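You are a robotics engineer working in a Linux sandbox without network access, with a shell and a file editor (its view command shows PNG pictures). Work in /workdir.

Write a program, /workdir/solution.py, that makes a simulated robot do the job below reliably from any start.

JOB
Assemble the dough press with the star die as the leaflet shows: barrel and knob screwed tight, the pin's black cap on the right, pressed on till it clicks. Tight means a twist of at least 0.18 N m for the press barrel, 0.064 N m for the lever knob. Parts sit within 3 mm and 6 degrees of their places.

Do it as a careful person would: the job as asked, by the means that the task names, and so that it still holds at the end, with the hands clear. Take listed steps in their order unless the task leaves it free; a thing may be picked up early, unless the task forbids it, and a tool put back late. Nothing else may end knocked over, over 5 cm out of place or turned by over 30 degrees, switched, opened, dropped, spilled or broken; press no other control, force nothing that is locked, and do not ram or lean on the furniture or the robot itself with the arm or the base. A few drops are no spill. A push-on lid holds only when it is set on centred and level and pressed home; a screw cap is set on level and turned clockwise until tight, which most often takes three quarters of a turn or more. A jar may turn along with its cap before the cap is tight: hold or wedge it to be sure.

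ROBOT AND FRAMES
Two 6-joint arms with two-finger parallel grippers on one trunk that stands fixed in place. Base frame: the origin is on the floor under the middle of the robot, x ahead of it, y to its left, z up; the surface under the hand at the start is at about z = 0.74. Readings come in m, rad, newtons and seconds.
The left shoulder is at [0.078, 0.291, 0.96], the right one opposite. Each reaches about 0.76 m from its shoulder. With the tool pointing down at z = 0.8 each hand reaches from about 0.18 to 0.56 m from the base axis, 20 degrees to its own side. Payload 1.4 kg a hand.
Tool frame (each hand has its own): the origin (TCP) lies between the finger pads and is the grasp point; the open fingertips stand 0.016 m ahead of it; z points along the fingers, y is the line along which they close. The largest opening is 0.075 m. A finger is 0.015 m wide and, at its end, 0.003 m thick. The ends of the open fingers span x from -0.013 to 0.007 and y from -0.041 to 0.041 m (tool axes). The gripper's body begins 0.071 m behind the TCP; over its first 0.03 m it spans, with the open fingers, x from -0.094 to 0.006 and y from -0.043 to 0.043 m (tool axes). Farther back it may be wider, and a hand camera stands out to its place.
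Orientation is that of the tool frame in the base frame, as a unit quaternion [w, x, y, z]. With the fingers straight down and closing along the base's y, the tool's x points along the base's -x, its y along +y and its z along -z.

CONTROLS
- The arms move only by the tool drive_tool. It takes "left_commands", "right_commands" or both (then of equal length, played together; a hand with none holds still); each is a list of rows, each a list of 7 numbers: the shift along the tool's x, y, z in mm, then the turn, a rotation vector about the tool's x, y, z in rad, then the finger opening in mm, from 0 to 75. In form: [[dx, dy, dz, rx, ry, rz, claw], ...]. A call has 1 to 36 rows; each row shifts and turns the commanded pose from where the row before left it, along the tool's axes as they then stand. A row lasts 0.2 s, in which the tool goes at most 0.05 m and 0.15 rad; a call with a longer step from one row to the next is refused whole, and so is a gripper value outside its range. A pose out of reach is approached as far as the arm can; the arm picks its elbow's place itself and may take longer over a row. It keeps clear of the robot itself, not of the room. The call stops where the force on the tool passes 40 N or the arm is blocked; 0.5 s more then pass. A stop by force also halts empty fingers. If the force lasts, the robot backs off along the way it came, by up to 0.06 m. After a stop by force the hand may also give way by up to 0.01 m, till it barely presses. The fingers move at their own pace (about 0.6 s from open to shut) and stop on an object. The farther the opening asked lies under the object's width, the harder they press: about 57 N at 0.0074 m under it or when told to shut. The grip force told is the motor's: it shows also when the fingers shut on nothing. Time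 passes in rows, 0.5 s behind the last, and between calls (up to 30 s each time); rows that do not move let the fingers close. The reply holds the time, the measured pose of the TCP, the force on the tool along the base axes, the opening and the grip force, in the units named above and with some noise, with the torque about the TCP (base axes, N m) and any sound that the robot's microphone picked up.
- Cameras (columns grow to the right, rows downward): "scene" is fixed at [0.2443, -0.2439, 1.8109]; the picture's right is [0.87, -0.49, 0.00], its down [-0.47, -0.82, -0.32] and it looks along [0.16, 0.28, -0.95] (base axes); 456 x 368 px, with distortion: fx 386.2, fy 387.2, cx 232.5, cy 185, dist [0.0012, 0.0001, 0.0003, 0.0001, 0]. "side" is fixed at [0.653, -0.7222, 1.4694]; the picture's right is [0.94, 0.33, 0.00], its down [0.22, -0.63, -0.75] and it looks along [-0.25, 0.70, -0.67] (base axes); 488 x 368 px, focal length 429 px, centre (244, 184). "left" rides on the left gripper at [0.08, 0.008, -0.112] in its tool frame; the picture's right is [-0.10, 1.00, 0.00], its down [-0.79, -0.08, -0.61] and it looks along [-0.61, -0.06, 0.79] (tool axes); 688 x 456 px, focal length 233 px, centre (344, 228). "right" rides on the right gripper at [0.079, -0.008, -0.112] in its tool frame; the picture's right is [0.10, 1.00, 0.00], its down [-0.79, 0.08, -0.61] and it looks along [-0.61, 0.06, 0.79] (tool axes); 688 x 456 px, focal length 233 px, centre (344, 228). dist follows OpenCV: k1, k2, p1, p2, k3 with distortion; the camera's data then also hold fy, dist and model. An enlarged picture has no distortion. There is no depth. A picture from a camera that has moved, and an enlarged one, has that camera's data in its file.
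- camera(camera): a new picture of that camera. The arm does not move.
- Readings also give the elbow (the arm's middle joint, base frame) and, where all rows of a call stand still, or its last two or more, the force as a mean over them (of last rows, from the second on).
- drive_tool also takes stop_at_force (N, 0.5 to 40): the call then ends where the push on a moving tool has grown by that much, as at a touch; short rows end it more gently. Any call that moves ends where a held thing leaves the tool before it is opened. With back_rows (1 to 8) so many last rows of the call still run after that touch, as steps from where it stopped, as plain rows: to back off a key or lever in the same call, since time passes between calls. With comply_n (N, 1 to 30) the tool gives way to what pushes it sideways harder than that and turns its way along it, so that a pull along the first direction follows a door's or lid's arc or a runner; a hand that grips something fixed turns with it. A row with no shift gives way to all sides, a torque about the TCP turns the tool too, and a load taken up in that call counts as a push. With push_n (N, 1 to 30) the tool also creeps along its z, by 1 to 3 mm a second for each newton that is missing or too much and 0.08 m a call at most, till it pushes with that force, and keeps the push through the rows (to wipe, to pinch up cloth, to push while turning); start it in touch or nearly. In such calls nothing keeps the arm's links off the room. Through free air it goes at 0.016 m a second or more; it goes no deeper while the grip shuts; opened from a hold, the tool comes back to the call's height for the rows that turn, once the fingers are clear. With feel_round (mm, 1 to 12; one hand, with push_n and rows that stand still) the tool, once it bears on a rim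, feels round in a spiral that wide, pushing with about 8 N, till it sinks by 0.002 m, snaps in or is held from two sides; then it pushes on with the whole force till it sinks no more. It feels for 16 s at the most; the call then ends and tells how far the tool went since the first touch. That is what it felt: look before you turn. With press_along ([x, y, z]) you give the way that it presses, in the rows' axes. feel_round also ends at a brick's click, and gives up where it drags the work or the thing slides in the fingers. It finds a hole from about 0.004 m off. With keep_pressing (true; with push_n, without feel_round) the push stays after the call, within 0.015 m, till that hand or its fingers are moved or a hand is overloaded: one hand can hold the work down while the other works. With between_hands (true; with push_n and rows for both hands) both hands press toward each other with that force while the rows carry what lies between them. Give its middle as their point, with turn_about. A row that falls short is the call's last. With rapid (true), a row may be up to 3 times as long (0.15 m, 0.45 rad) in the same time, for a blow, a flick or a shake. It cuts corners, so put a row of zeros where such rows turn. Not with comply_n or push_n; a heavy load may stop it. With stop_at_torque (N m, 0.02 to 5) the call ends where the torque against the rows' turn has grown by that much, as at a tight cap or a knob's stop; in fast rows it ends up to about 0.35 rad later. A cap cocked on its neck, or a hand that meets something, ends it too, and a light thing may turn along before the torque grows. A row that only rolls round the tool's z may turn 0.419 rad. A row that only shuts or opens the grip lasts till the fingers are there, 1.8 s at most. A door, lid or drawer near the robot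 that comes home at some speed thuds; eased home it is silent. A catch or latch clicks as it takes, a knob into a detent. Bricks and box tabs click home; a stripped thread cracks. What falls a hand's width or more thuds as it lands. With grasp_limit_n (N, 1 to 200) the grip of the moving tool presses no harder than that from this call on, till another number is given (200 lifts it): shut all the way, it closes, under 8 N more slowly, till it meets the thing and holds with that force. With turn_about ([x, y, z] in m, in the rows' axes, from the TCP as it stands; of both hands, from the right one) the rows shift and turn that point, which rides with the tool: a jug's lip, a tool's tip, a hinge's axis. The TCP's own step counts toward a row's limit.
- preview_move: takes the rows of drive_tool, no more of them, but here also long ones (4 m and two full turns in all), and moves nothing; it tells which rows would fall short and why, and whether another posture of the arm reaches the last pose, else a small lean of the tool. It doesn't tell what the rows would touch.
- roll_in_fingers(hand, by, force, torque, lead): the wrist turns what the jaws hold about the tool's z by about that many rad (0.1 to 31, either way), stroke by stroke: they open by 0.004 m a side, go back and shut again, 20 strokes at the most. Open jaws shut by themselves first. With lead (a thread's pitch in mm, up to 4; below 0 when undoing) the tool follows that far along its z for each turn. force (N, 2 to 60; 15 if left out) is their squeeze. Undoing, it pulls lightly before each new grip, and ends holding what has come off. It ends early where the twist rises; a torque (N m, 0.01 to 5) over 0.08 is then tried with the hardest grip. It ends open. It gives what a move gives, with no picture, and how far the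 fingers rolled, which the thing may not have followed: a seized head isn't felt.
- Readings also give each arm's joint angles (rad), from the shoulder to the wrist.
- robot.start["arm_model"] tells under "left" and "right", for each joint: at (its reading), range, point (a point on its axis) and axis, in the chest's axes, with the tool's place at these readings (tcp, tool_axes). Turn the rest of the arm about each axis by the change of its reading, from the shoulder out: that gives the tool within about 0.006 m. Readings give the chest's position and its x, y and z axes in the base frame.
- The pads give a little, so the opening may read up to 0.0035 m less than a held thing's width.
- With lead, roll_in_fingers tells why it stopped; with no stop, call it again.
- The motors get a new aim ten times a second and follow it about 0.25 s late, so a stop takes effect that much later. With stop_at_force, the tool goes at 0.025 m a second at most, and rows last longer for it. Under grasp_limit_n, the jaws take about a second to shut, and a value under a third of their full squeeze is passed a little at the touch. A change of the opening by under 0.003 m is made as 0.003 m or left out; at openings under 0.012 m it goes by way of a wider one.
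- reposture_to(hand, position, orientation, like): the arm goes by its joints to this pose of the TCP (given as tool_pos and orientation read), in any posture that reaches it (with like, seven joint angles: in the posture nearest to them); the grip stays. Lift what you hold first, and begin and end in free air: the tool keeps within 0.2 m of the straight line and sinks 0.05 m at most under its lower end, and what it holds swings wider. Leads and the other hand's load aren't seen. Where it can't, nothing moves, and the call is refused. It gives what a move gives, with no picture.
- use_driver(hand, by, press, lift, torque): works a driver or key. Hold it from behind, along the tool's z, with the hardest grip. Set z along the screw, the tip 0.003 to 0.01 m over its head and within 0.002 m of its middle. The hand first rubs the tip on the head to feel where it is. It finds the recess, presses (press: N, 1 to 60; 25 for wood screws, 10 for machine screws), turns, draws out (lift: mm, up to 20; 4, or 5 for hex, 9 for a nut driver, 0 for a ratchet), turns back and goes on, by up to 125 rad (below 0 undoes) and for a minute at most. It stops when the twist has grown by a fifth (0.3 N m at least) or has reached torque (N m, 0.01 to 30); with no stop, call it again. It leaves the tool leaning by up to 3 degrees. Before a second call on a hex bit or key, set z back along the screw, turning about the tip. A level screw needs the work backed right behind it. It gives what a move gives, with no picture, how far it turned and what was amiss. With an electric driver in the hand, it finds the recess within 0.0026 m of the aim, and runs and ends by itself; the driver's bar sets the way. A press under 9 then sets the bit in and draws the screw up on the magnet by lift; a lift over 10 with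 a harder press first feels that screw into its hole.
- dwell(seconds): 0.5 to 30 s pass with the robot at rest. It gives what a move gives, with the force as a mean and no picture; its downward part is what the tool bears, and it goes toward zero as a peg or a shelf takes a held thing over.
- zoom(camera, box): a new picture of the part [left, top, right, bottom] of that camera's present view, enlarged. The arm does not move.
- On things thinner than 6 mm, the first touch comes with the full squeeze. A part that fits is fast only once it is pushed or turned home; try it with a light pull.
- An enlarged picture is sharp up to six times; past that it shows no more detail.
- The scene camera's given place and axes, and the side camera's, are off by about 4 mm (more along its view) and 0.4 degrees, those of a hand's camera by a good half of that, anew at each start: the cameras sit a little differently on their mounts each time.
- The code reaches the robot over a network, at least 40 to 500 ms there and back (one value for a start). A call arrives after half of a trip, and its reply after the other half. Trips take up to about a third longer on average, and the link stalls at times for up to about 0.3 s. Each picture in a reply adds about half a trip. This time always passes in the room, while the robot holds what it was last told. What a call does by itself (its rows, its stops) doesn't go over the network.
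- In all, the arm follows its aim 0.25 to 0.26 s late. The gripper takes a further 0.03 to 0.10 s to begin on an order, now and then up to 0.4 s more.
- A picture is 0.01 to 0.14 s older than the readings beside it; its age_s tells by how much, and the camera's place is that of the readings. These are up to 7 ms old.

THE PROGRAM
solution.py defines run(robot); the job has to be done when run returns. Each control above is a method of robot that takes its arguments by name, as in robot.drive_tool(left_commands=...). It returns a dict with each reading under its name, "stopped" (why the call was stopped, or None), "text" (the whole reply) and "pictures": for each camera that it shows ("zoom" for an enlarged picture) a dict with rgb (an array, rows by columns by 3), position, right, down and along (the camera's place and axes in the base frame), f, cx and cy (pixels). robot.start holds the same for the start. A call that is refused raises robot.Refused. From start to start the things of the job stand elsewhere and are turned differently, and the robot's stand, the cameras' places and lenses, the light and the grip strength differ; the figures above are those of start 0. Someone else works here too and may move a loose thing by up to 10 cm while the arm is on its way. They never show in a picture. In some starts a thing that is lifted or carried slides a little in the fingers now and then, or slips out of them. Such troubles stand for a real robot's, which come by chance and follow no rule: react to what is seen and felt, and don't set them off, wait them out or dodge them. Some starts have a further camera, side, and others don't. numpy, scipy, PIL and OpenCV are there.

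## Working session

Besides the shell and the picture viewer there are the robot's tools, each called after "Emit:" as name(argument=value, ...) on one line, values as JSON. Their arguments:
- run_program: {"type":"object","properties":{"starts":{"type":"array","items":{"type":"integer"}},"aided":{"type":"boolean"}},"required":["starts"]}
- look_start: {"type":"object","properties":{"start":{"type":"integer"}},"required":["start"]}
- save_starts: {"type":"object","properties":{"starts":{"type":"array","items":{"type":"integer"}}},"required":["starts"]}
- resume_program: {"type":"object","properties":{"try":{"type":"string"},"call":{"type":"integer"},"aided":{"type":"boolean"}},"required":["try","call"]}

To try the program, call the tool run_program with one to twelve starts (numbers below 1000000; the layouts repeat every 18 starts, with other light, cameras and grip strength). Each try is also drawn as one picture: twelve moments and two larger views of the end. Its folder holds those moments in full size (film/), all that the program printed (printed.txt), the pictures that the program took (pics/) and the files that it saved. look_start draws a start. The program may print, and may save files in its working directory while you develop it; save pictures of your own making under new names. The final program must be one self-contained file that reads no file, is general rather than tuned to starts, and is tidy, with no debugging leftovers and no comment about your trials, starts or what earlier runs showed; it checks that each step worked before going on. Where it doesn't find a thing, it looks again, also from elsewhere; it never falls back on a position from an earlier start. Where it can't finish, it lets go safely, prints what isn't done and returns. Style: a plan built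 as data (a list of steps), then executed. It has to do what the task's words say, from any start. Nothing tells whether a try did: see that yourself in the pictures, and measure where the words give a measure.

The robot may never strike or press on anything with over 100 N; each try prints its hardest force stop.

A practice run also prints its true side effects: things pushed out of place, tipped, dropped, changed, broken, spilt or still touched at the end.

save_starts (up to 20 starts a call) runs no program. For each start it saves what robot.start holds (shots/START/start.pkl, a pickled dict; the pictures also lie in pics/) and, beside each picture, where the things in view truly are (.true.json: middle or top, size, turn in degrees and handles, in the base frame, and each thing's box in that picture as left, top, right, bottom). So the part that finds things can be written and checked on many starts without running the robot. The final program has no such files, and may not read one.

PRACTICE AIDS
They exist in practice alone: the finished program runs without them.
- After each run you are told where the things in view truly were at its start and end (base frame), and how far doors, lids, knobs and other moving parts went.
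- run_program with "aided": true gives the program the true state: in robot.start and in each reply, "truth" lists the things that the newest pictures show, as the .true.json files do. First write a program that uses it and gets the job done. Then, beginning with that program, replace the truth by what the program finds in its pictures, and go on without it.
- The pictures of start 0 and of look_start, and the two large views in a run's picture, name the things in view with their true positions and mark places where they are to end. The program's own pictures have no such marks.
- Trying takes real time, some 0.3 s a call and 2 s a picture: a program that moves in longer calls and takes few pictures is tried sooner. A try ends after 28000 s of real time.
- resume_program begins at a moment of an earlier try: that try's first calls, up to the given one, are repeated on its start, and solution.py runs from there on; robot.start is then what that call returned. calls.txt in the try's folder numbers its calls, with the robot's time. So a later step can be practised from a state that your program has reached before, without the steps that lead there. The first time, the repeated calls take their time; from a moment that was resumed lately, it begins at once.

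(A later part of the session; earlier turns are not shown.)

```bash
cd /workdir; cat src/l_steps.py
```

```text
# ---------------------------------------------------------------- fitting parts

def standoff(arm, seat):
    """How far the held part still stands back from a seat along its axis."""
    return carry(invert(seat) @ arm.tool, arm.tip)[2]


def slide(cell, arm, target, pace=2.0):
    """Takes the held part straight toward a pose, in or near touch."""
    cell.glide(arm, tool_for(arm, target), pace, arm.tip, free=False)
    cell.calibration.doubt_stand(0.7)


def wiggle(cell, arm, target, radius=3.0):
    """Presses the held part toward a pose while its foot is urged round in a circle."""
    angles = np.linspace(0, 3 * np.pi, 16)
    sizes = radius * np.minimum(np.sin(angles / 3) * 3, 1)
    tools = [tool_for(arm, target @ shift(r * np.cos(a), r * np.sin(a))) for r, a in zip(sizes, angles)]
    cell.move(arm, arm.joints_for(np.array(tools)))
    cell.calibration.doubt_stand(0.7)


SEARCH = [(0, 0), (0, 0)] + [(r * np.cos(a), r * np.sin(a)) for r, a in zip([1.6] * 4 + [2.8] * 6, np.arange(10) * 2.4)]


def line_up(cell, arm, seat, x, y, clear):
    """Brings the held part's foot just before a mouth that lies clear mm back from its seat. Returns the seat as seen."""
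    found = align(cell, arm, seat @ shift(x, y, clear + 6)) @ seat
    cell.settle(arm, tool_for(arm, found @ shift(x, y, clear + 3)), 1.3, arm.tip)
    return found


def enter(cell, arm, seat, clear, depth=7.0):
    """Leads the held part's foot into a mouth, seeking it if need be. Returns the seat as seen."""
    for x, y in SEARCH:
        found = line_up(cell, arm, seat, x, y, clear)
        for _ in range(2):
            slide(cell, arm, found @ shift(x, y, clear - depth))
            if standoff(arm, found) < clear - depth / 2:
                return found @ shift(x / 2, y / 2)
        cell.glide(arm, tool_for(arm, found @ shift(z=clear + 6)), about=arm.tip)
    raise Trouble(f"the {arm.part} does not go in")


def bottom(cell, arm, seat, beyond=3.0):
    """Slides the held part on toward a place beyond its seat; False if it sticks well before."""
    for _ in range(4):
        before = standoff(arm, seat)
        slide(cell, arm, seat @ shift(z=-beyond), 3.0 if before > 15 else 2.0)
        if standoff(arm, seat) + beyond < 4 or before - standoff(arm, seat) < 0.7:
            break
    return standoff(arm, seat) + beyond < 8


def mount(cell, arm, at):
    """Leaves the held part on the stand."""
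    cell.mounted[arm.part] = at
    let_go(cell, arm, HANDLING[arm.part].slack)


def look_from(cell, place, way):
    """Takes an idle hand to where its camera sees a place on the stand from about one way; returns its arm."""
    target, views = carry(cell.stand, place), []
    for arm in cell.arms.values():
        tools = viewpoints(cell, arm, target, (70, 110, 150))[0] if not arm.part and not arm.engaged else []
        for tool in tools:
            sight = (tool @ arm.mount)[:3, 3] - target
            views.append((angle_between(sight, cell.stand[:3, :3] @ way) + np.linalg.norm(sight) / 500, arm, tool))
    if not views:
        raise Trouble("no way to look at the press")
    _, arm, tool = views[np.argmin([view[0] for view in views] + 0.1 * cell.troubles * cell.random.random(len(views)))]
    cell.travel(arm, tool)
    return arm


SEEN_FROM = {"dish": (0.6, -1, 0.7), "die": (0.3, -1, 1.2), "barrel": (0.5, -1, 1), "piston": (0.5, -1, 1),
             "lever": (-1, -0.5, 1), "pin": (-0.5, -1, 1.2), "cap": (0.5, -1, 1.2), "knob": (-1, -0.5, 0.6)}


def inspect(cell, name, arm=None, fits=lambda off: True, way=None):
    """Looks how a part sits, first with this arm as it stands. Returns the arm, and the part's pose relative to its seat.

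    One that does not fit counts as loose again, and one that is not seen as lost.
    """
    expected, seen = cell.mounted[name], False
    for looser in (0, 0, 4)[arm is None:]:
        arm = arm or look_from(cell, Body(SHAPES[name], expected).corners().mean(0), way or SEEN_FROM[name])
        cell.mounted[name] = expected
        seen = cell.see_mounted(arm, name, cell.see_stand(arm), looser=looser)
        off = invert(SEATS[name]) @ cell.mounted[name]
        if seen and fits(off):
            return arm, off
        arm = None
    at = cell.mounted.pop(name)
    if seen:
        cell.loose[name] = cell.stand @ at
    raise Trouble(f"the {name} does not sit right")


def within(across, low, high, tilt=4.0):
    """A test for a part's pose relative to its seat."""
    return lambda off: np.hypot(*off[:2, 3]) < across and low < off[2, 3] < high and angle_between(off[:3, 2], EZ) < tilt * DEG


def drop_in(cell, name, clear, depth=7.0, hover=20.0, rest=0.0, beyond=3.0):
    """Sets a round part into or onto the mouth that is clear mm above where it comes to rest."""
    arm, seat = None, SEATS[name] @ shift(z=rest)
    if name not in cell.mounted:
        arm = fetch(cell, name, seat, (clear + hover) * EZ)
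        found = enter(cell, arm, seat, clear, depth)
        if not bottom(cell, arm, found, beyond):
            wiggle(cell, arm, found @ shift(z=max(standoff(arm, found) - 8, -beyond)), 2.0)
            if not bottom(cell, arm, found, beyond):
                raise Trouble(f"the {name} sticks on its way in")
        mount(cell, arm, seat)
    inspect(cell, name, arm, within(2.5, rest - 3.5, rest + (2.2 if rest == 0 else 3.5)))


def nudge(cell, name, face, beyond):
    """Pushes a part home along the stand's y, with the fingertips on its face and their aim some mm beyond."""
    start, end = shift(y=min((cell.mounted[name] - SEATS[name])[1, 3], 0)) @ SEATS[name] @ face, SEATS[name] @ face
    arm, relative = best_stance(cell, f"push the {name}", "nudge", end, (start - end)[:3, 3] - 9 * EY, 0, without=[name])
    arm.claw = arm.opening = 0.0
    approach(cell, arm, cell.stand @ shift(0, -14, 20) @ start @ relative)
    stand = cell.see_stand(arm)
    cell.settle(arm, stand @ shift(y=-8) @ start @ relative)
    cell.mounted[name] = SEATS[name]
    cell.glide(arm, stand @ shift(y=-6) @ end @ relative, 5, free=False)
    for _ in range(2):
        cell.glide(arm, stand @ shift(y=beyond) @ end @ relative, 2, free=False)
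    cell.calibration.doubt_stand(1.5)
    arm.exit = (stand @ shift(0, -35, 20) @ end @ relative)[:3, 3]
    withdraw(cell, arm)
    return arm


def slide_dish(cell):
    arm, start = None, shift(0, -68, BASE_TOP)
    if "dish" not in cell.mounted:
        arm = fetch(cell, "dish", start, 35 * EZ)
        bottom(cell, arm, align(cell, arm, shift(z=7) @ start) @ start, 1.5)
        mount(cell, arm, start)
    for least in (0.3, -0.5, -1.0, -1.8):
        if inspect(cell, "dish", arm, lambda off: abs(off[0, 3]) < 7 and within(90, -3, 3)(off))[1][1, 3] > least:
            return
        arm = nudge(cell, "dish", shift(y=-27), 5.5)
    raise Trouble("the dish does not reach its stop")


def lies_in_slot(off):
    return within(12, -3, 3)(off) and off[1, 1] > 0.99 and abs(carry(off, 72 * EY)[2]) < 2


def lay_lever(cell):
    """Lowers the lever into the slot and slides it against the slot's end, where the holes line up."""
    arm, short = None, SEATS["lever"] @ shift(y=-4)
    if "lever" not in cell.mounted:
        arm = fetch(cell, "lever", short, 45 * EZ)
        slide(cell, arm, enter(cell, arm, short, 25, 9) @ shift(z=8), 3)
        found = cell.see_stand(arm) @ short
        check_load(cell, arm)
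        slide(cell, arm, found @ shift(z=0.5))
        for _ in range(2):
            slide(cell, arm, found @ shift(y=8))
        mount(cell, arm, SEATS["lever"])
    for least in (np.inf if "lever" in cell.doubted else -0.4, -0.4, -1.0, -1.5):
        if inspect(cell, "lever", arm, lies_in_slot)[1][1, 3] > least:
            return
        arm = nudge(cell, "lever", shift(y=-84), 4.0)
    raise Trouble("the lever does not reach the end of the slot")


def straining(arm, posture, force, about=(0, 0, 0)):
    """Aims that lead softly to where the arm, held at a posture, exerts a force."""
    strain = arm.strain(posture, force, about)
    return np.linspace(arm.aim, posture + strain + arm.lag.at(np.sign(strain) * (np.abs(strain) > 0.004) * 0.7), 4)[1:]


BESIDE_POST = np.array([45.0, 0, 25])


def post_stance(cell):
    return best_stance(cell, "hold the post", "post", UPRIGHT, BESIDE_POST, HANDLING["post"].wide, hand="right")


def hold_post(cell):
    """The right hand takes the post from the right and leans on it."""
    arm, relative = post_stance(cell)
    arm.claw = arm.opening = HANDLING["post"].wide
    approach(cell, arm, cell.stand @ shift(*BESIDE_POST) @ relative)
    stand = cell.see_stand(arm)
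    close_on(cell, arm, "post", relative, lambda: stand)
    cell.drive({arm: straining(arm, arm.joints, -8 * EZ)})
    cell.calibration.doubt_stand(2)
    return arm


def advance_pin(cell, arm):
    """Pushes the pin through the post and the lever step by step, till the fingertips are at the post."""
    seat, stalls = SEATS["pin"], 0
    found, best = line_up(cell, arm, seat, 0, 0, PIN_SHAFT), PIN_SHAFT
    while stalls < (len(SEARCH) if best > PIN_SHAFT - 6 else 4):
        x, y = SEARCH[stalls]
        before = standoff(arm, found)
        target = found @ shift(x, y, max(before - 11, 1))
        slide(cell, arm, target)
        if before - standoff(arm, found) < 5 and before > 12:
            wiggle(cell, arm, found @ shift(z=standoff(arm, found) - 7))
        found = cell.see_stand(arm) @ seat
        check_load(cell, arm, may_be_hidden=standoff(arm, found) < 30)
        now = standoff(arm, found)
        if now < 6.5 or 0 < before - now < 1 and now < 11:
            return now
        if now < best - 2.5:
            best, stalls = now, 0
        elif before - now < 3:
            stalls += 1
            cell.glide(arm, tool_for(arm, found @ shift(*SEARCH[stalls % len(SEARCH)], now + 5)), about=arm.tip, free=False)
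    cell.doubted.add("lever")
    raise Trouble("the pin does not go through")


def insert_pin(cell):
    arm = None
    if "pin" not in cell.mounted:
        if cell.holder("pin") is not cell.arms["right"]:
            post_stance(cell)
        arm = fetch(cell, "pin", shift(-3) @ SEATS["pin"], -66 * EX, hand="left")
        helper = hold_post(cell)
        mount_at = SEATS["pin"] @ shift(z=advance_pin(cell, arm))
        arm.exit = arm.tool[:3, 3] - 26 * cell.stand[:3, 0]
        mount(cell, arm, mount_at)
        let_go(cell, helper, helper.opening)
    inspect(cell, "pin", arm, within(3, -3, 14, 6))


FINGER_EDGE = np.array([5.5, 0, 16])


def lean_on_pin(cell, arm, tool):
    for _ in range(2):
        cell.glide(arm, tool, 2, FINGER_EDGE, free=False)
    cell.relax(arm)
    cell.calibration.doubt_stand(1.5)


def touch_pin(cell):
    """The left fingertips push the pin's head against the post and stay on it. Returns the arm."""
    seat = SEATS["pin"]
    out = max((invert(seat) @ cell.mounted["pin"])[2, 3], 0)
    arm, relative = best_stance(cell, "press on the pin", "press", seat, -(22 + out) * EX, 0, without=["pin"], hand="left")
    arm.claw = arm.opening = 0.0
    approach(cell, arm, cell.stand @ shift(-22 - out) @ seat @ relative)
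    found = cell.see_stand(arm) @ seat
    cell.settle(arm, found @ shift(z=out + 6) @ relative, about=FINGER_EDGE)
    lean_on_pin(cell, arm, found @ shift(z=-2.5) @ relative)
    cell.mounted["pin"] = seat
    return arm


def start_cap(cell, right, left):
    """Slides the cap over the pin's tip. Where it misses, the pin and the left fingertips give way before it."""
    clear, touching = PIN_SHAFT - 2 * POST_HALF, left.tool
    for x, y in SEARCH:
        found = line_up(cell, right, SEATS["cap"], x, y, clear)
        slide(cell, right, found @ shift(x, y, 2))
        if standoff(right, found) + carry(touching - left.tool, FINGER_EDGE) @ found[:3, 2] < 7:
            slide(cell, right, found @ shift(z=-1))
            cell.relax(right)
            return
        cell.glide(right, tool_for(right, found @ shift(z=clear + 6)), about=right.tip, free=False)
        lean_on_pin(cell, left, shift(*found[:3, 2]) @ touching)
    raise Trouble("the cap does not go onto the pin")


def squeeze(cell, left, right, tip):
    """Both hands press toward each other along the pin, harder and harder, till it clicks or one of them slides off."""
    axis, presses = cell.stand[:3, 0], [(left, left.joints, FINGER_EDGE, 1), (right, right.joints, tip, -1)]
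    for force in (3, 6, 9, 12, 15, 18, 21, 23):
        stopped = cell.drive({arm: straining(arm, posture, sign * force * axis, about) for arm, posture, about, sign in presses})
        drifts = [carry(tool_at(arm.hand, arm.joints) - tool_at(arm.hand, posture), about) for arm, posture, about, _ in presses]
        if heard_click(cell) or stopped or np.linalg.norm(np.cross(drifts, axis), axis=1).max() > 7:
            break
    cell.drive({arm: np.linspace(arm.aim, posture + arm.lag.at(0), 7)[1:] for arm, posture, _, _ in presses})
    cell.calibration.doubt_stand(2)


def press_cap(cell):
    """The right hand presses the cap onto the pin, against the left one on its head."""
    seat, slack, cell.heard = SEATS["cap"], HANDLING["cap"].slack, ""
    if "cap" in cell.mounted:
        right, relative = best_stance(cell, "take the cap", "cap", shift(3) @ seat, 28 * EX, slack, without=["cap"], hand="right")
        right.claw = right.opening = slack
        approach(cell, right, cell.stand @ shift(31) @ seat @ relative)
        left = touch_pin(cell)
        found = cell.see_stand(right) @ shift(3) @ seat
        close_on(cell, right, "cap", relative, lambda: found)
        tip = invert(relative)[:3, 3]
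    else:
        right = fetch(cell, "cap", shift(3) @ seat, 28 * EX, hand="right")
        left = touch_pin(cell)
        start_cap(cell, right, left)
        tip, cell.mounted["cap"], right.opening = right.tip, seat, slack
        right.part, right.load = None, None
    squeeze(cell, left, right, tip)
    for arm in (right, left):
        withdraw(cell, arm)
    if not heard_click(cell):
        inspect(cell, "cap", right, within(3, -3, 12, 10))
        raise Trouble("the cap did not click")


def heard_click(cell):
    return any(word in line for line in cell.heard.splitlines() if "heard" in line for word in ("snap", "click"))


# ---------------------------------------------------------------- screwing

class Thread:
    """How a part is screwed on: the squeeze and the push (N), the twist that counts as tight (N m) and the most strokes."""

    def __init__(self, squeeze, push, twist, strokes):
        self.squeeze, self.push, self.twist, self.strokes = squeeze, push, twist, strokes


# The turn in one row: while a part is still high on its thread, when it is nearly down, and once it has become stiff.
BRISK, STEADY, SLOW = 0.11, 0.07, 0.035
THREADS = {"barrel": Thread(25, 8, 0.27, 16), "knob": Thread(20, 4, 0.15, 34)}


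def stroke_plan(cell, name):
    """The arm, its tool pose relative to a part and the angle of the longest easy clockwise stroke."""
    handling, at, best = HANDLING[name], cell.stand @ shift(*cell.mounted[name][:3, 3]), (0, None)
    tools = at @ ROLLS[None] @ handling.holds[:, None]
    for arm in (arm for arm in cell.arms.values() if not arm.part):
        marks = rate_stances(cell, arm, tools, 12 * EZ, handling.slack, [name])
        marks *= 1 - 0.05 * min(cell.troubles, 4) * cell.random.random((len(marks), 1))
        starts = rate_stances(cell, arm, tools, HOVER * EZ, handling.slack, [name]) * sight_of_stand(cell, arm, tools)
        for count in range(4, 12):
            runs = np.min([starts] + [np.roll(marks, -i, 1) for i in range(count)], 0)
            runs = np.where(runs > 0, runs + 0.05 * count - 2 * handling.dislike[:, None], 0)
            hold, first = np.unravel_index(runs.argmax(), runs.shape)
            if runs.max() > best[0]:
                best = runs.max(), (arm, invert(at) @ tools[hold, first], (count - 1) * 15 * DEG)
    return best[1]


def arc(arm, at, relative, start, end, step):
    """Postures that take the tool round an upright axis, clockwise for growing angles."""
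    angles = np.linspace(start, end, int(abs(end - start) / step) + 2)[1:]
    return arm.joints_for(at @ turns(EZ, -angles) @ relative)


def stroke(cell, arm, at, span, thread, step=STEADY):
    """Turns the gripped part about the upright axis of a pose and presses it down.

    Returns the angle turned, and whether the twist has risen to the tight one.
    """
    relative, about, stiff = invert(at) @ arm.tool, carry(invert(arm.tool), at[:3, 3]), False
    marks = np.linspace(0, span, 2 if step == BRISK else 4)
    for start, end in zip(marks, marks[1:]):
        path = arc(arm, at, relative, start, end, step)
        aims = arm.lead(path)[0] + [arm.strain(joints, -thread.push * EZ, about) for joints in np.r_[[arm.joints], path]]
        if start == 0:
            cell.drive({arm: np.linspace(arm.aim, aims[0], 4)[1:]})
            easy = arm.torque[2]
        stopped = cell.drive({arm: aims[1:]}, stop_at_torque=thread.twist)
        if stopped and "torque" not in stopped:
            raise Trouble(f"the {arm.hand} arm was stopped: {stopped}")
        stiff = bool(stopped) or arm.torque[2] - easy > thread.twist + 0.05
        if stiff:
            break
    cell.relax(arm)
    cell.calibration.doubt_stand(2.5)
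    return -yaw_of(invert(at) @ arm.tool @ invert(relative)), stiff


def seat_of(cell, name):
    """Where a part belongs in the stand's frame; the knob follows the lever, which has some play."""
    return shift(*carry(cell.mounted["lever"], STUD)) if name == "knob" else SEATS[name]


def see_threaded(cell, arm, name):
    """The pose of a part on its thread as this hand sees it, and its height over its seat."""
    view = cell.look(arm, [Body(SHAPES[part], cell.stand @ at) for part, at in [("stand", UPRIGHT), *cell.mounted.items()]])
    stand, height = cell.see_stand(arm, view), (cell.mounted[name] - seat_of(cell, name))[2, 3]
    if name == "knob":
        cell.see_mounted(arm, "lever", stand, view)
    seat = seat_of(cell, name)
    cell.mounted[name] = seat @ shift(z=height)
    if not (height > 3 and cell.see_mounted(arm, name, stand, view) or cell.see_mounted(arm, name, stand)):
        withdraw(cell, arm)
        inspect(cell, name, None, within(9, -5, 16, 8))
        raise Trouble(f"the {name} is not seen between the fingers")
    return stand @ shift(*cell.mounted[name][:3, 3]), (cell.mounted[name] - seat)[2, 3]


def screw_tight(cell, name):
    """Turns a part stroke by stroke till it is down and a fresh stroke meets the tight twist at once."""
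    thread, at = THREADS[name], cell.stand @ shift(*cell.mounted[name][:3, 3])
    arm, relative, span = planned(f"turn the {name}", lambda: stroke_plan(cell, name))
    arm.claw = arm.opening = HANDLING[name].slack
    approach(cell, arm, backed(at @ relative, HOVER * EZ))
    stiff = False
    for _ in range(thread.strokes):
        at, height = see_threaded(cell, arm, name)
        if np.linalg.norm((at @ relative - arm.tool)[:3, 3]) > 1.5:
            straddle(cell, arm, at @ relative)
        cell.set_claw(arm, 0.0, grasp_limit_n=thread.squeeze)
        if not holds_width(arm, HANDLING[name].widths).any():
            raise Trouble(f"the fingers missed the {name}")
        angle, stiff = stroke(cell, arm, at, span, thread, SLOW if stiff else STEADY if height < 2.3 else BRISK)
        arm.exit = arm.tool[:3, 3] + 30 * EZ
        if stiff and angle < 20 * DEG and height < 2.5:
            withdraw(cell, arm)
            return
        cell.set_claw(arm, arm.opening)
        cell.move(arm, arc(arm, at, relative, angle, 0, 0.12), free=True)
    raise Trouble(f"the {name} does not get tight")


def start_knob(cell):
    """Sets the knob on the stud and gives it a first turn before letting go, so that it cannot topple."""
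    arm = None
    if "knob" not in cell.mounted:
        arm = fetch(cell, "knob", seat_of(cell, "knob") @ shift(z=4), 30 * EZ, sweep=8)
        align(cell, arm, seat_of(cell, "knob") @ shift(z=22))
        cell.see_mounted(arm, "lever", cell.see_stand(arm))
        seat = seat_of(cell, "knob")
        bottom(cell, arm, enter(cell, arm, seat @ shift(z=4), 6.7, 4))
        cell.relax(arm)
        stroke(cell, arm, pose(None, carry(arm.tool, arm.tip)), 120 * DEG, THREADS["knob"])
        arm.exit = arm.tool[:3, 3] + 30 * EZ
        mount(cell, arm, seat @ shift(z=7))
    inspect(cell, "knob", arm, within(9, -4, 12, 6))


def centre_lever(cell):
    """Swings the lever by its knob to the middle of its play."""
    for _ in range(4):
        if abs(carry(inspect(cell, "lever", way=(0, -0.6, 1))[1], STUD)[0]) < 1.7:
            return
        handling, cell.mounted["knob"] = HANDLING["knob"], seat_of(cell, "knob")
        arm, relative = best_stance(cell, "take the knob", "knob", cell.mounted["knob"], 25 * EZ, handling.slack, without=["knob"])
        arm.claw = arm.opening = handling.slack
        approach(cell, arm, cell.stand @ shift(z=25) @ cell.mounted["knob"] @ relative)
        close_on(cell, arm, "knob", relative, lambda: see_threaded(cell, arm, "knob")[0], 15.0)
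        for _ in range(5):
            x, y, _ = cell.mounted["knob"][:3, 3] - PIVOT
            if abs(x) < 0.7:
                break
            hinge = cell.stand @ shift(*PIVOT)
            cell.glide(arm, hinge @ turn(EZ, (x + np.sign(x)) / y) @ invert(hinge) @ arm.tool, 2, free=False)
            cell.calibration.doubt_stand(1.5)
            see_threaded(cell, arm, "knob")
        let_go(cell, arm, handling.slack)
    raise Trouble("the lever does not stay in the middle")


def seat_pin(cell):
    """Takes up the pin's play, so that its head lies against the post."""
    arm = None
    for _ in range(3):
        arm, off = inspect(cell, "pin", arm)
        if off[2, 3] < 1.5:
            return
        arm = touch_pin(cell)
        withdraw(cell, arm)
    raise Trouble("the pin's head stands off")
```

```bash
cd /workdir; cat src/m_plan.py src/k_stand.py; cat tools/ed.py; cat tools/dev.sh tools/drop.sh
```

```text
# ---------------------------------------------------------------- the plan

def clear_hands(cell):
    for arm in cell.arms.values():
        cell.rest(arm, PARKED)


def find_parts(cell):
    if not all(map(cell.knows, RESTS)):
        clear_hands(cell)
        Scan(cell).update()
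    if not all(map(cell.knows, SEATS)):
        survey(cell, ["stand", *SEATS])


# What each step does, the part that it fits, and how.
PLAN = [
    ("find the stand", None, survey, dict(wanted=["stand"])),
    ("measure the hands against the stand", None, calibrate, {}),
    ("find the parts", None, find_parts, {}),
    ("set the stand where both hands reach it", None, place_stand, {}),
    ("slide the dish under the shelf", "dish", slide_dish, {}),
    ("lay the star die on the neck", "die", drop_in, dict(name="die", clear=7, depth=6.5, hover=24)),
    ("set the barrel on the neck", "barrel", drop_in, dict(name="barrel", clear=12.2, rest=6.8)),
    ("screw the barrel tight", "barrel", screw_tight, dict(name="barrel")),
    ("put the piston in the barrel", "piston", drop_in, dict(name="piston", clear=51, depth=8, hover=18, beyond=-2)),
    ("lay the lever in the slot", "lever", lay_lever, {}),
    ("push the pin in from the left", "pin", insert_pin, {}),
    ("press the cap on from the right till it clicks", "cap", press_cap, {}),
    ("set the knob on the stud", "knob", start_knob, {}),
    ("screw the knob tight", "knob", screw_tight, dict(name="knob")),
    ("centre the lever", "lever", centre_lever, {}),
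    ("push the pin's head home", "pin", seat_pin, {}),
    ("see that the dish is still at its stop", "dish", slide_dish, {}),
    ("take the hands clear", None, clear_hands, {}),
]
TRIES = 7


def get_free(cell):
    """Takes both hands out of the work; a part that is still in the fingers stays there."""
    for arm in cell.arms.values():
        if arm.part and not holds_width(arm, HANDLING[arm.part].widths[arm.hold]):
            arm.part, arm.load = None, None
        try:
            cell.relax(arm)
            withdraw(cell, arm)
        except Trouble as trouble:
            print(f"while withdrawing: {trouble}")


def give_up(cell):
    for cell.troubles in range(3):
        try:
            get_free(cell)
            empty_hands(cell)
            return clear_hands(cell)
        except (Trouble, cell.robot.Refused) as trouble:
            print(f"while letting go: {trouble}")


def recover(cell, trouble):
    get_free(cell)
    survey(cell, ["stand"])
    if isinstance(trouble, NoWay):
        make_room(cell, trouble.plan)
        return
    if cell.troubles in (2, 4):
        empty_hands(cell)
    if cell.mounted and cell.troubles % 2:
        place_stand(cell, bearable=5.0)


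def undone(cell, step):
    """The steps before this one whose part has come off again or is in doubt."""
    return [i for i, (_, part, _, _) in enumerate(PLAN[:step]) if part and (part not in cell.mounted or part in cell.doubted)]


def run(robot):
    cell, troubles, todo, setback = Cell(robot), [0] * len(PLAN), list(range(len(PLAN))), None
    while todo and troubles[todo[0]] < TRIES:
        cell.troubles = troubles[todo[0]]
        try:
            if setback:
                recover(cell, setback)
                todo = sorted({*undone(cell, todo[0]), *todo})
            words, part, action, options = PLAN[todo[0]]
            action(cell, **options)
            print(f"done: {words}")
            cell.doubted.discard(part)
            todo, setback = todo[1:], None
        except (Trouble, robot.Refused) as trouble:
            print(f"trouble with '{PLAN[todo[0]][0]}': {trouble}")
            troubles[todo[0]] += 1
            todo, setback = sorted({*undone(cell, todo[0]), *todo}), trouble
    if todo:
        give_up(cell)
        print("not done: " + "; ".join(PLAN[i][0] for i in todo))


# ---------------------------------------------------------------- measuring the hands, and setting the stand right

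def calibrate(cell):
    """Each hand looks at the stand from three postures that differ widely."""
    for arm in cell.arms.values():
        tools, joints = viewpoints(cell, arm, carry(cell.stand, (0, 10, 70)))
        if not len(tools):
            continue
        taken = [np.median(joints, 0) + 0.1 * cell.troubles * cell.random.normal(size=6)]
        for choose in (np.argmin, np.argmax, np.argmax):
            index = choose(cdist(joints, taken).min(1))
            taken.append(joints[index])
            cell.travel(arm, tools[index])
            cell.see_stand(arm)


STAND_LIFT, STAND_WEIGHT, STAND_MIDDLE = 14.0, 3.5, np.array([0, 28, 45])


def placing(at):
    return np.array([at[0, 3], at[1, 3], yaw_of(at)])


def awkwardness(places):
    """How ill a place of the stand (x, y, yaw) suits the left hand with the pin and the right one with the post."""
    x, y, yaw = np.moveaxis(places, -1, 0)
    turned = wrap(yaw + 105 * DEG) / DEG
    return ((x - 470) / 65) ** 2 + ((y - 45) / 100) ** 2 + (turned / np.where(turned > 0, 11, 18)) ** 2


def discomfort(cell, places):
    """The awkwardness of some places of the stand, with more where it crowds tall things or has them before its front."""
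    cost = awkwardness(places)
    for name, weight in (("pin", 2.0), ("barrel", 0.8), ("piston", 0.5)):
        if name in cell.loose:
            middle = Body(SHAPES[name], cell.loose[name]).corners().mean(0)
            x, y = np.moveaxis(middle[:2] - places[..., :2], -1, 0)
            cos, sin = np.cos(places[..., 2]), np.sin(places[..., 2])
            for spot, radius in (((0, -160), 110), ((0, 60), 150)):
                cost = cost + 3 * weight * np.maximum(1 - np.hypot(cos * x + sin * y - spot[0], cos * y - sin * x - spot[1]) / radius, 0)
    return cost


def footprint_gaps(places, points):
    """The free space between the stand's base at some places and the nearest of some points."""
    x, y = np.moveaxis(points[:, :2] - places[..., None, :2], -1, 0)
    cos, sin = np.cos(places[..., 2:]), np.sin(places[..., 2:])
    across, along = np.abs(cos * x + sin * y) - BASE_HALF[0], np.abs(cos * y - sin * x) - BASE_HALF[1]
    return (np.hypot(np.maximum(across, 0), np.maximum(along, 0)) + np.minimum(np.maximum(across, along), 0)).min(-1)


def ground_plan(body):
    return np.unique((body.balls()[:, :2] / 8).round(), axis=0) * 8


def works_with_stand_at(cell, place, plan):
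    now = cell.calibration.state[42:].copy()
    cell.calibration.state[42:] = place
    works = bool(plan())
    cell.calibration.state[42:] = now
    return works


def is_cut_off(cell, name, place):
    """Whether a loose part can be taken now, but not with the stand at another place."""
    def can_take():
        return pick_stances(cell, name).marks.max() > 0.3

    return can_take() and not works_with_stand_at(cell, place, can_take)


def stand_routes(cell, plan):
    """Ways to shift the stand just above the table, the best first, each with the loose parts that are in its way.

    Given a planning function, they end only where that finds a way.
    """
    start = placing(cell.stand)
    plans = {name: ground_plan(Body(SHAPES[name], at)) for name, at in cell.loose.items() if name != "pin" or at[2, 2] < 0.9}
    movable = {name: points for name, points in plans.items() if name in SEATS}
    rim = GRID[(cell.inland > 0) & (cell.inland <= 5)][::4]
    fixed = np.concatenate([points for name, points in plans.items() if name not in SEATS] + [rim[:, :2]]
                           + [ground_plan(body) for body in cell.clutter] + [np.c_[cell.backdrop.foot, GRID[0, :, 1]][::3]])
    fixed = fixed[np.linalg.norm(fixed - start[:2], axis=1) < 420]

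    def costs(paths):
        def short(points):
            gaps = footprint_gaps(paths, points)
            least = min(footprint_gaps(start, points) - 1, 12)
            return np.maximum(np.maximum(least - gaps.min(1), 24 - gaps[:, -1]), 0)

        blocking = {name: short(points) > 0 for name, points in movable.items()}
        length = np.linalg.norm(np.diff(paths, axis=1) * [1, 1, 100], axis=2).sum(1)
        return discomfort(cell, paths[:, -1]) + 0.4 * short(fixed) + sum(blocking.values()) + 0.002 * length, blocking

    goals = np.array(list(itertools.product(range(430, 521, 10), range(-50, 121, 10), np.arange(-113, -100, 4) * DEG)))
    goals = goals[np.argsort(costs(goals[:, None])[0])]
    goals = itertools.islice((goal for goal in goals[:600:13] if works_with_stand_at(cell, goal, plan)), 4) if plan else goals[:60:3]
    routes = []
    for goal in goals:
        turned = wrap(goal[2] - start[2])
        for angle in [turned, turned - 2 * np.pi * np.sign(turned)] if abs(turned) > 2.2 else [turned]:
            paths = swerving_paths(cell, start, np.r_[goal[:2], start[2] + angle])
            cost, blocking = costs(paths)
            best = cost.argmin()
            routes.append((cost[best], paths[best], [name for name in blocking if blocking[name][best]]))
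    return sorted(routes, key=lambda route: route[0])


def swerving_paths(cell, start, goal, count=120):
    """Random paths between two places of the stand: a shift, a shift with the turn, and another shift."""
    knots = start + np.sort(cell.random.random((count, 2, 1)), 1) * (goal - start)
    knots += cell.random.normal(0, 45, (count, 1, 3)) + cell.random.normal(0, 15, (count, 2, 3))
    knots[0], knots[..., 2] = (start, goal), (start[2], goal[2])
    corners = np.broadcast_arrays(start, knots[:, 0], knots[:, 1], goal)
    pieces = [np.linspace(a, b, steps + 1, axis=1)[:, 1:] for a, b, steps in zip(corners, corners[1:], (4, 14, 4))]
    return np.concatenate([corners[0][:, None]] + pieces, 1)


def first_leg(cell, path):
    """The arm, the hold and the piece of a path with which the fewest and easiest carries of the stand begin."""
    handling = HANDLING["stand"]
    tools = np.array([on_table(*place) for place in path])[None] @ handling.holds[:, None]
    back, riders = -handling.lift * tools[..., :3, 2].reshape(-1, 3), [Body(SHAPES[name], at) for name, at in cell.mounted.items()]
    hands = np.concatenate([carry_balls(handling.holds @ shift(z=-z), hand_balls(handling.wide)) for z in (0, handling.lift / 2)], 1)
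    free = np.array([all(rider.gaps(hand).min() > 4 for rider in riders) for hand in hands])
    marks = np.concatenate([rate_stances(cell, arm, tools, back, handling.wide, ["stand", *cell.mounted], len(path))
                            * free[:, None] * (not arm.part) for arm in cell.arms.values()])
    dislike, effort, leg = np.tile(handling.dislike, 2), np.zeros(len(path)), None
    for first in range(len(path) - 2, -1, -1):
        worst = np.minimum.accumulate(marks[:, first:], 1)[:, 1:]
        efforts = np.where(worst > 0.4, 2 - worst + dislike[:, None] + effort[first + 1:], np.inf)
        effort[first], leg = efforts.min(), np.unravel_index(efforts.argmin(), efforts.shape)
    if np.isinf(effort[0]):
        return None
    arm, hold = divmod(leg[0], len(handling.holds))
    return list(cell.arms.values())[arm], hold, path[:leg[1] + 2]


def carry_stand(cell, arm, hold, path):
    handling = HANDLING["stand"]
    relative = handling.holds[hold]
    arm.claw = arm.opening = handling.wide
    approach(cell, arm, cell.stand @ relative @ shift(z=-handling.lift))
    at = close_on(cell, arm, "stand", relative, lambda: cell.see_stand(arm))
    take_on(arm, "stand", hold, at, relative)
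    grip = invert(at) @ arm.tool @ shift(y=-(invert(at @ relative) @ arm.tool)[1, 3])
    lifted = arm.joints_for(np.array([shift(z=STAND_LIFT) @ on_table(*place) @ grip for place in path]))
    landed = arm.joints_for(on_table(*path[-1]) @ grip)
    postures = np.r_[eased(arm.hand, np.r_[[arm.joints], lifted[:1]], 5), eased(arm.hand, lifted, 11),
                     eased(arm.hand, np.r_[lifted[-1:], [landed]], 4)]
    bearing = np.array([arm.strain(joints, STAND_WEIGHT * EZ, carry(invert(grip), STAND_MIDDLE)) for joints in postures])
    bearing[[0, 1, -2, -1]] *= [[0.3], [0.7], [0.5], [0]]
    stopped = cell.drive({arm: arm.lead(postures)[0][1:] + bearing})
    now = arm.tool @ invert(grip)
    cell.calibration.set_stand(on_table(*placing(now)), 6.0)
    if "lever" in cell.mounted and "pin" not in cell.mounted:
        cell.doubted.add("lever")
    arm.exit = carry(arm.tool, -handling.lift * EZ)
    let_go(cell, arm, handling.wide)
    if stopped:
        raise Trouble(f"the {arm.hand} arm was stopped: {stopped}")
    cell.see_stand(arm)


def place_stand(cell, plan=None, bearable=1.0):
    """Turns and shifts the stand to where both hands can work on it, and where a planning function finds a way."""
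    for _ in range(10):
        find(cell, "stand")
        now = discomfort(cell, placing(cell.stand)) if not plan or plan() else np.inf
        routes = stand_routes(cell, plan) if now > bearable else []
        if not routes or now < min(discomfort(cell, routes[0][1][-1]) + 0.5, routes[0][0] + 1):
            return
        legs = ((first_leg(cell, path), path, blocking) for _, path, blocking in routes[:8])
        leg, path, blocking = next((found for found in legs if found[0]), (None, None, None))
        holding = any(arm.part for arm in cell.arms.values())
        if leg is None and not holding:
            raise Trouble("no way to carry the stand")
        if leg:
            blocking += [name for name in SEATS if name in cell.loose and is_cut_off(cell, name, path[-1])]
        if holding and (leg is None or blocking):
            empty_hands(cell)
        elif blocking:
            clear_away(cell, blocking[0], [Body(SHAPES["stand"][:1], on_table(*place)) for place in path[::2]])
        else:
            carry_stand(cell, *leg)
    raise Trouble("the stand does not get to a good place")


def clear_away(cell, name, spaces):
    cell.reserved = spaces
    try:
        set_aside(cell, name)
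    finally:
        cell.reserved = []


def make_room(cell, plan):
    """Moves whatever keeps a planning function from finding a way: a held part, a loose one or the stand."""
    empty_hands(cell)
    if plan():
        return
    for name, at in [(name, at) for name, at in cell.loose.items() if name in SEATS]:
        cell.loose[name] = shift(z=-1000) @ at
        helps = plan()
        cell.loose[name] = at
        if helps:
            clear_away(cell, name, [Body([Turned("white", [(0, 0), (70, 0), (70, 60), (0, 60)])], on_table(*at[:2, 3]))])
            return
    place_stand(cell, plan)
import sys,glob
def path(p): return glob.glob('/workdir/src/'+p+'*')[0] if not p.startswith('/') else p
def sub(p,a,b,n=1):
    p=path(p); s=open(p).read()
    assert s.count(a)>=1,(p,a)
    assert n==0 or s.count(a)==n,(p,a,s.count(a))
    open(p,'w').write(s.replace(a,b))
def between(p,a,b,new):
    p=path(p); s=open(p).read(); i=s.index(a); j=s.index(b,i) if b else len(s)
    open(p,'w').write(s[:i]+new+s[j:])
#!/bin/bash
# dev.sh LAST [checkpoint]
cd /workdir; r=None; [ -n "$2" ] && r="'/workdir/runs/$2'"
echo "LAST=$1; RESUME=$r" > /tmp/opts.py
python3 tools/build.py /tmp/opts.py exp/wrap.py && cd /tmp && python3 -c "import sys; sys.path.insert(0,'/workdir'); sys.dont_write_bytecode=True; import solution"
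#!/bin/bash
cd /workdir; r=None; [ -n "$2" ] && r="'/workdir/runs/$2'"
echo "LAST=${3:-99}; RESUME=$r; DROPS=$1" > /tmp/opts.py
python3 tools/build.py /tmp/opts.py exp/wrap.py exp/drop2.py && cd /tmp && python3 -c "import sys; sys.path.insert(0,'/workdir'); sys.dont_write_bytecode=True; import solution"
```

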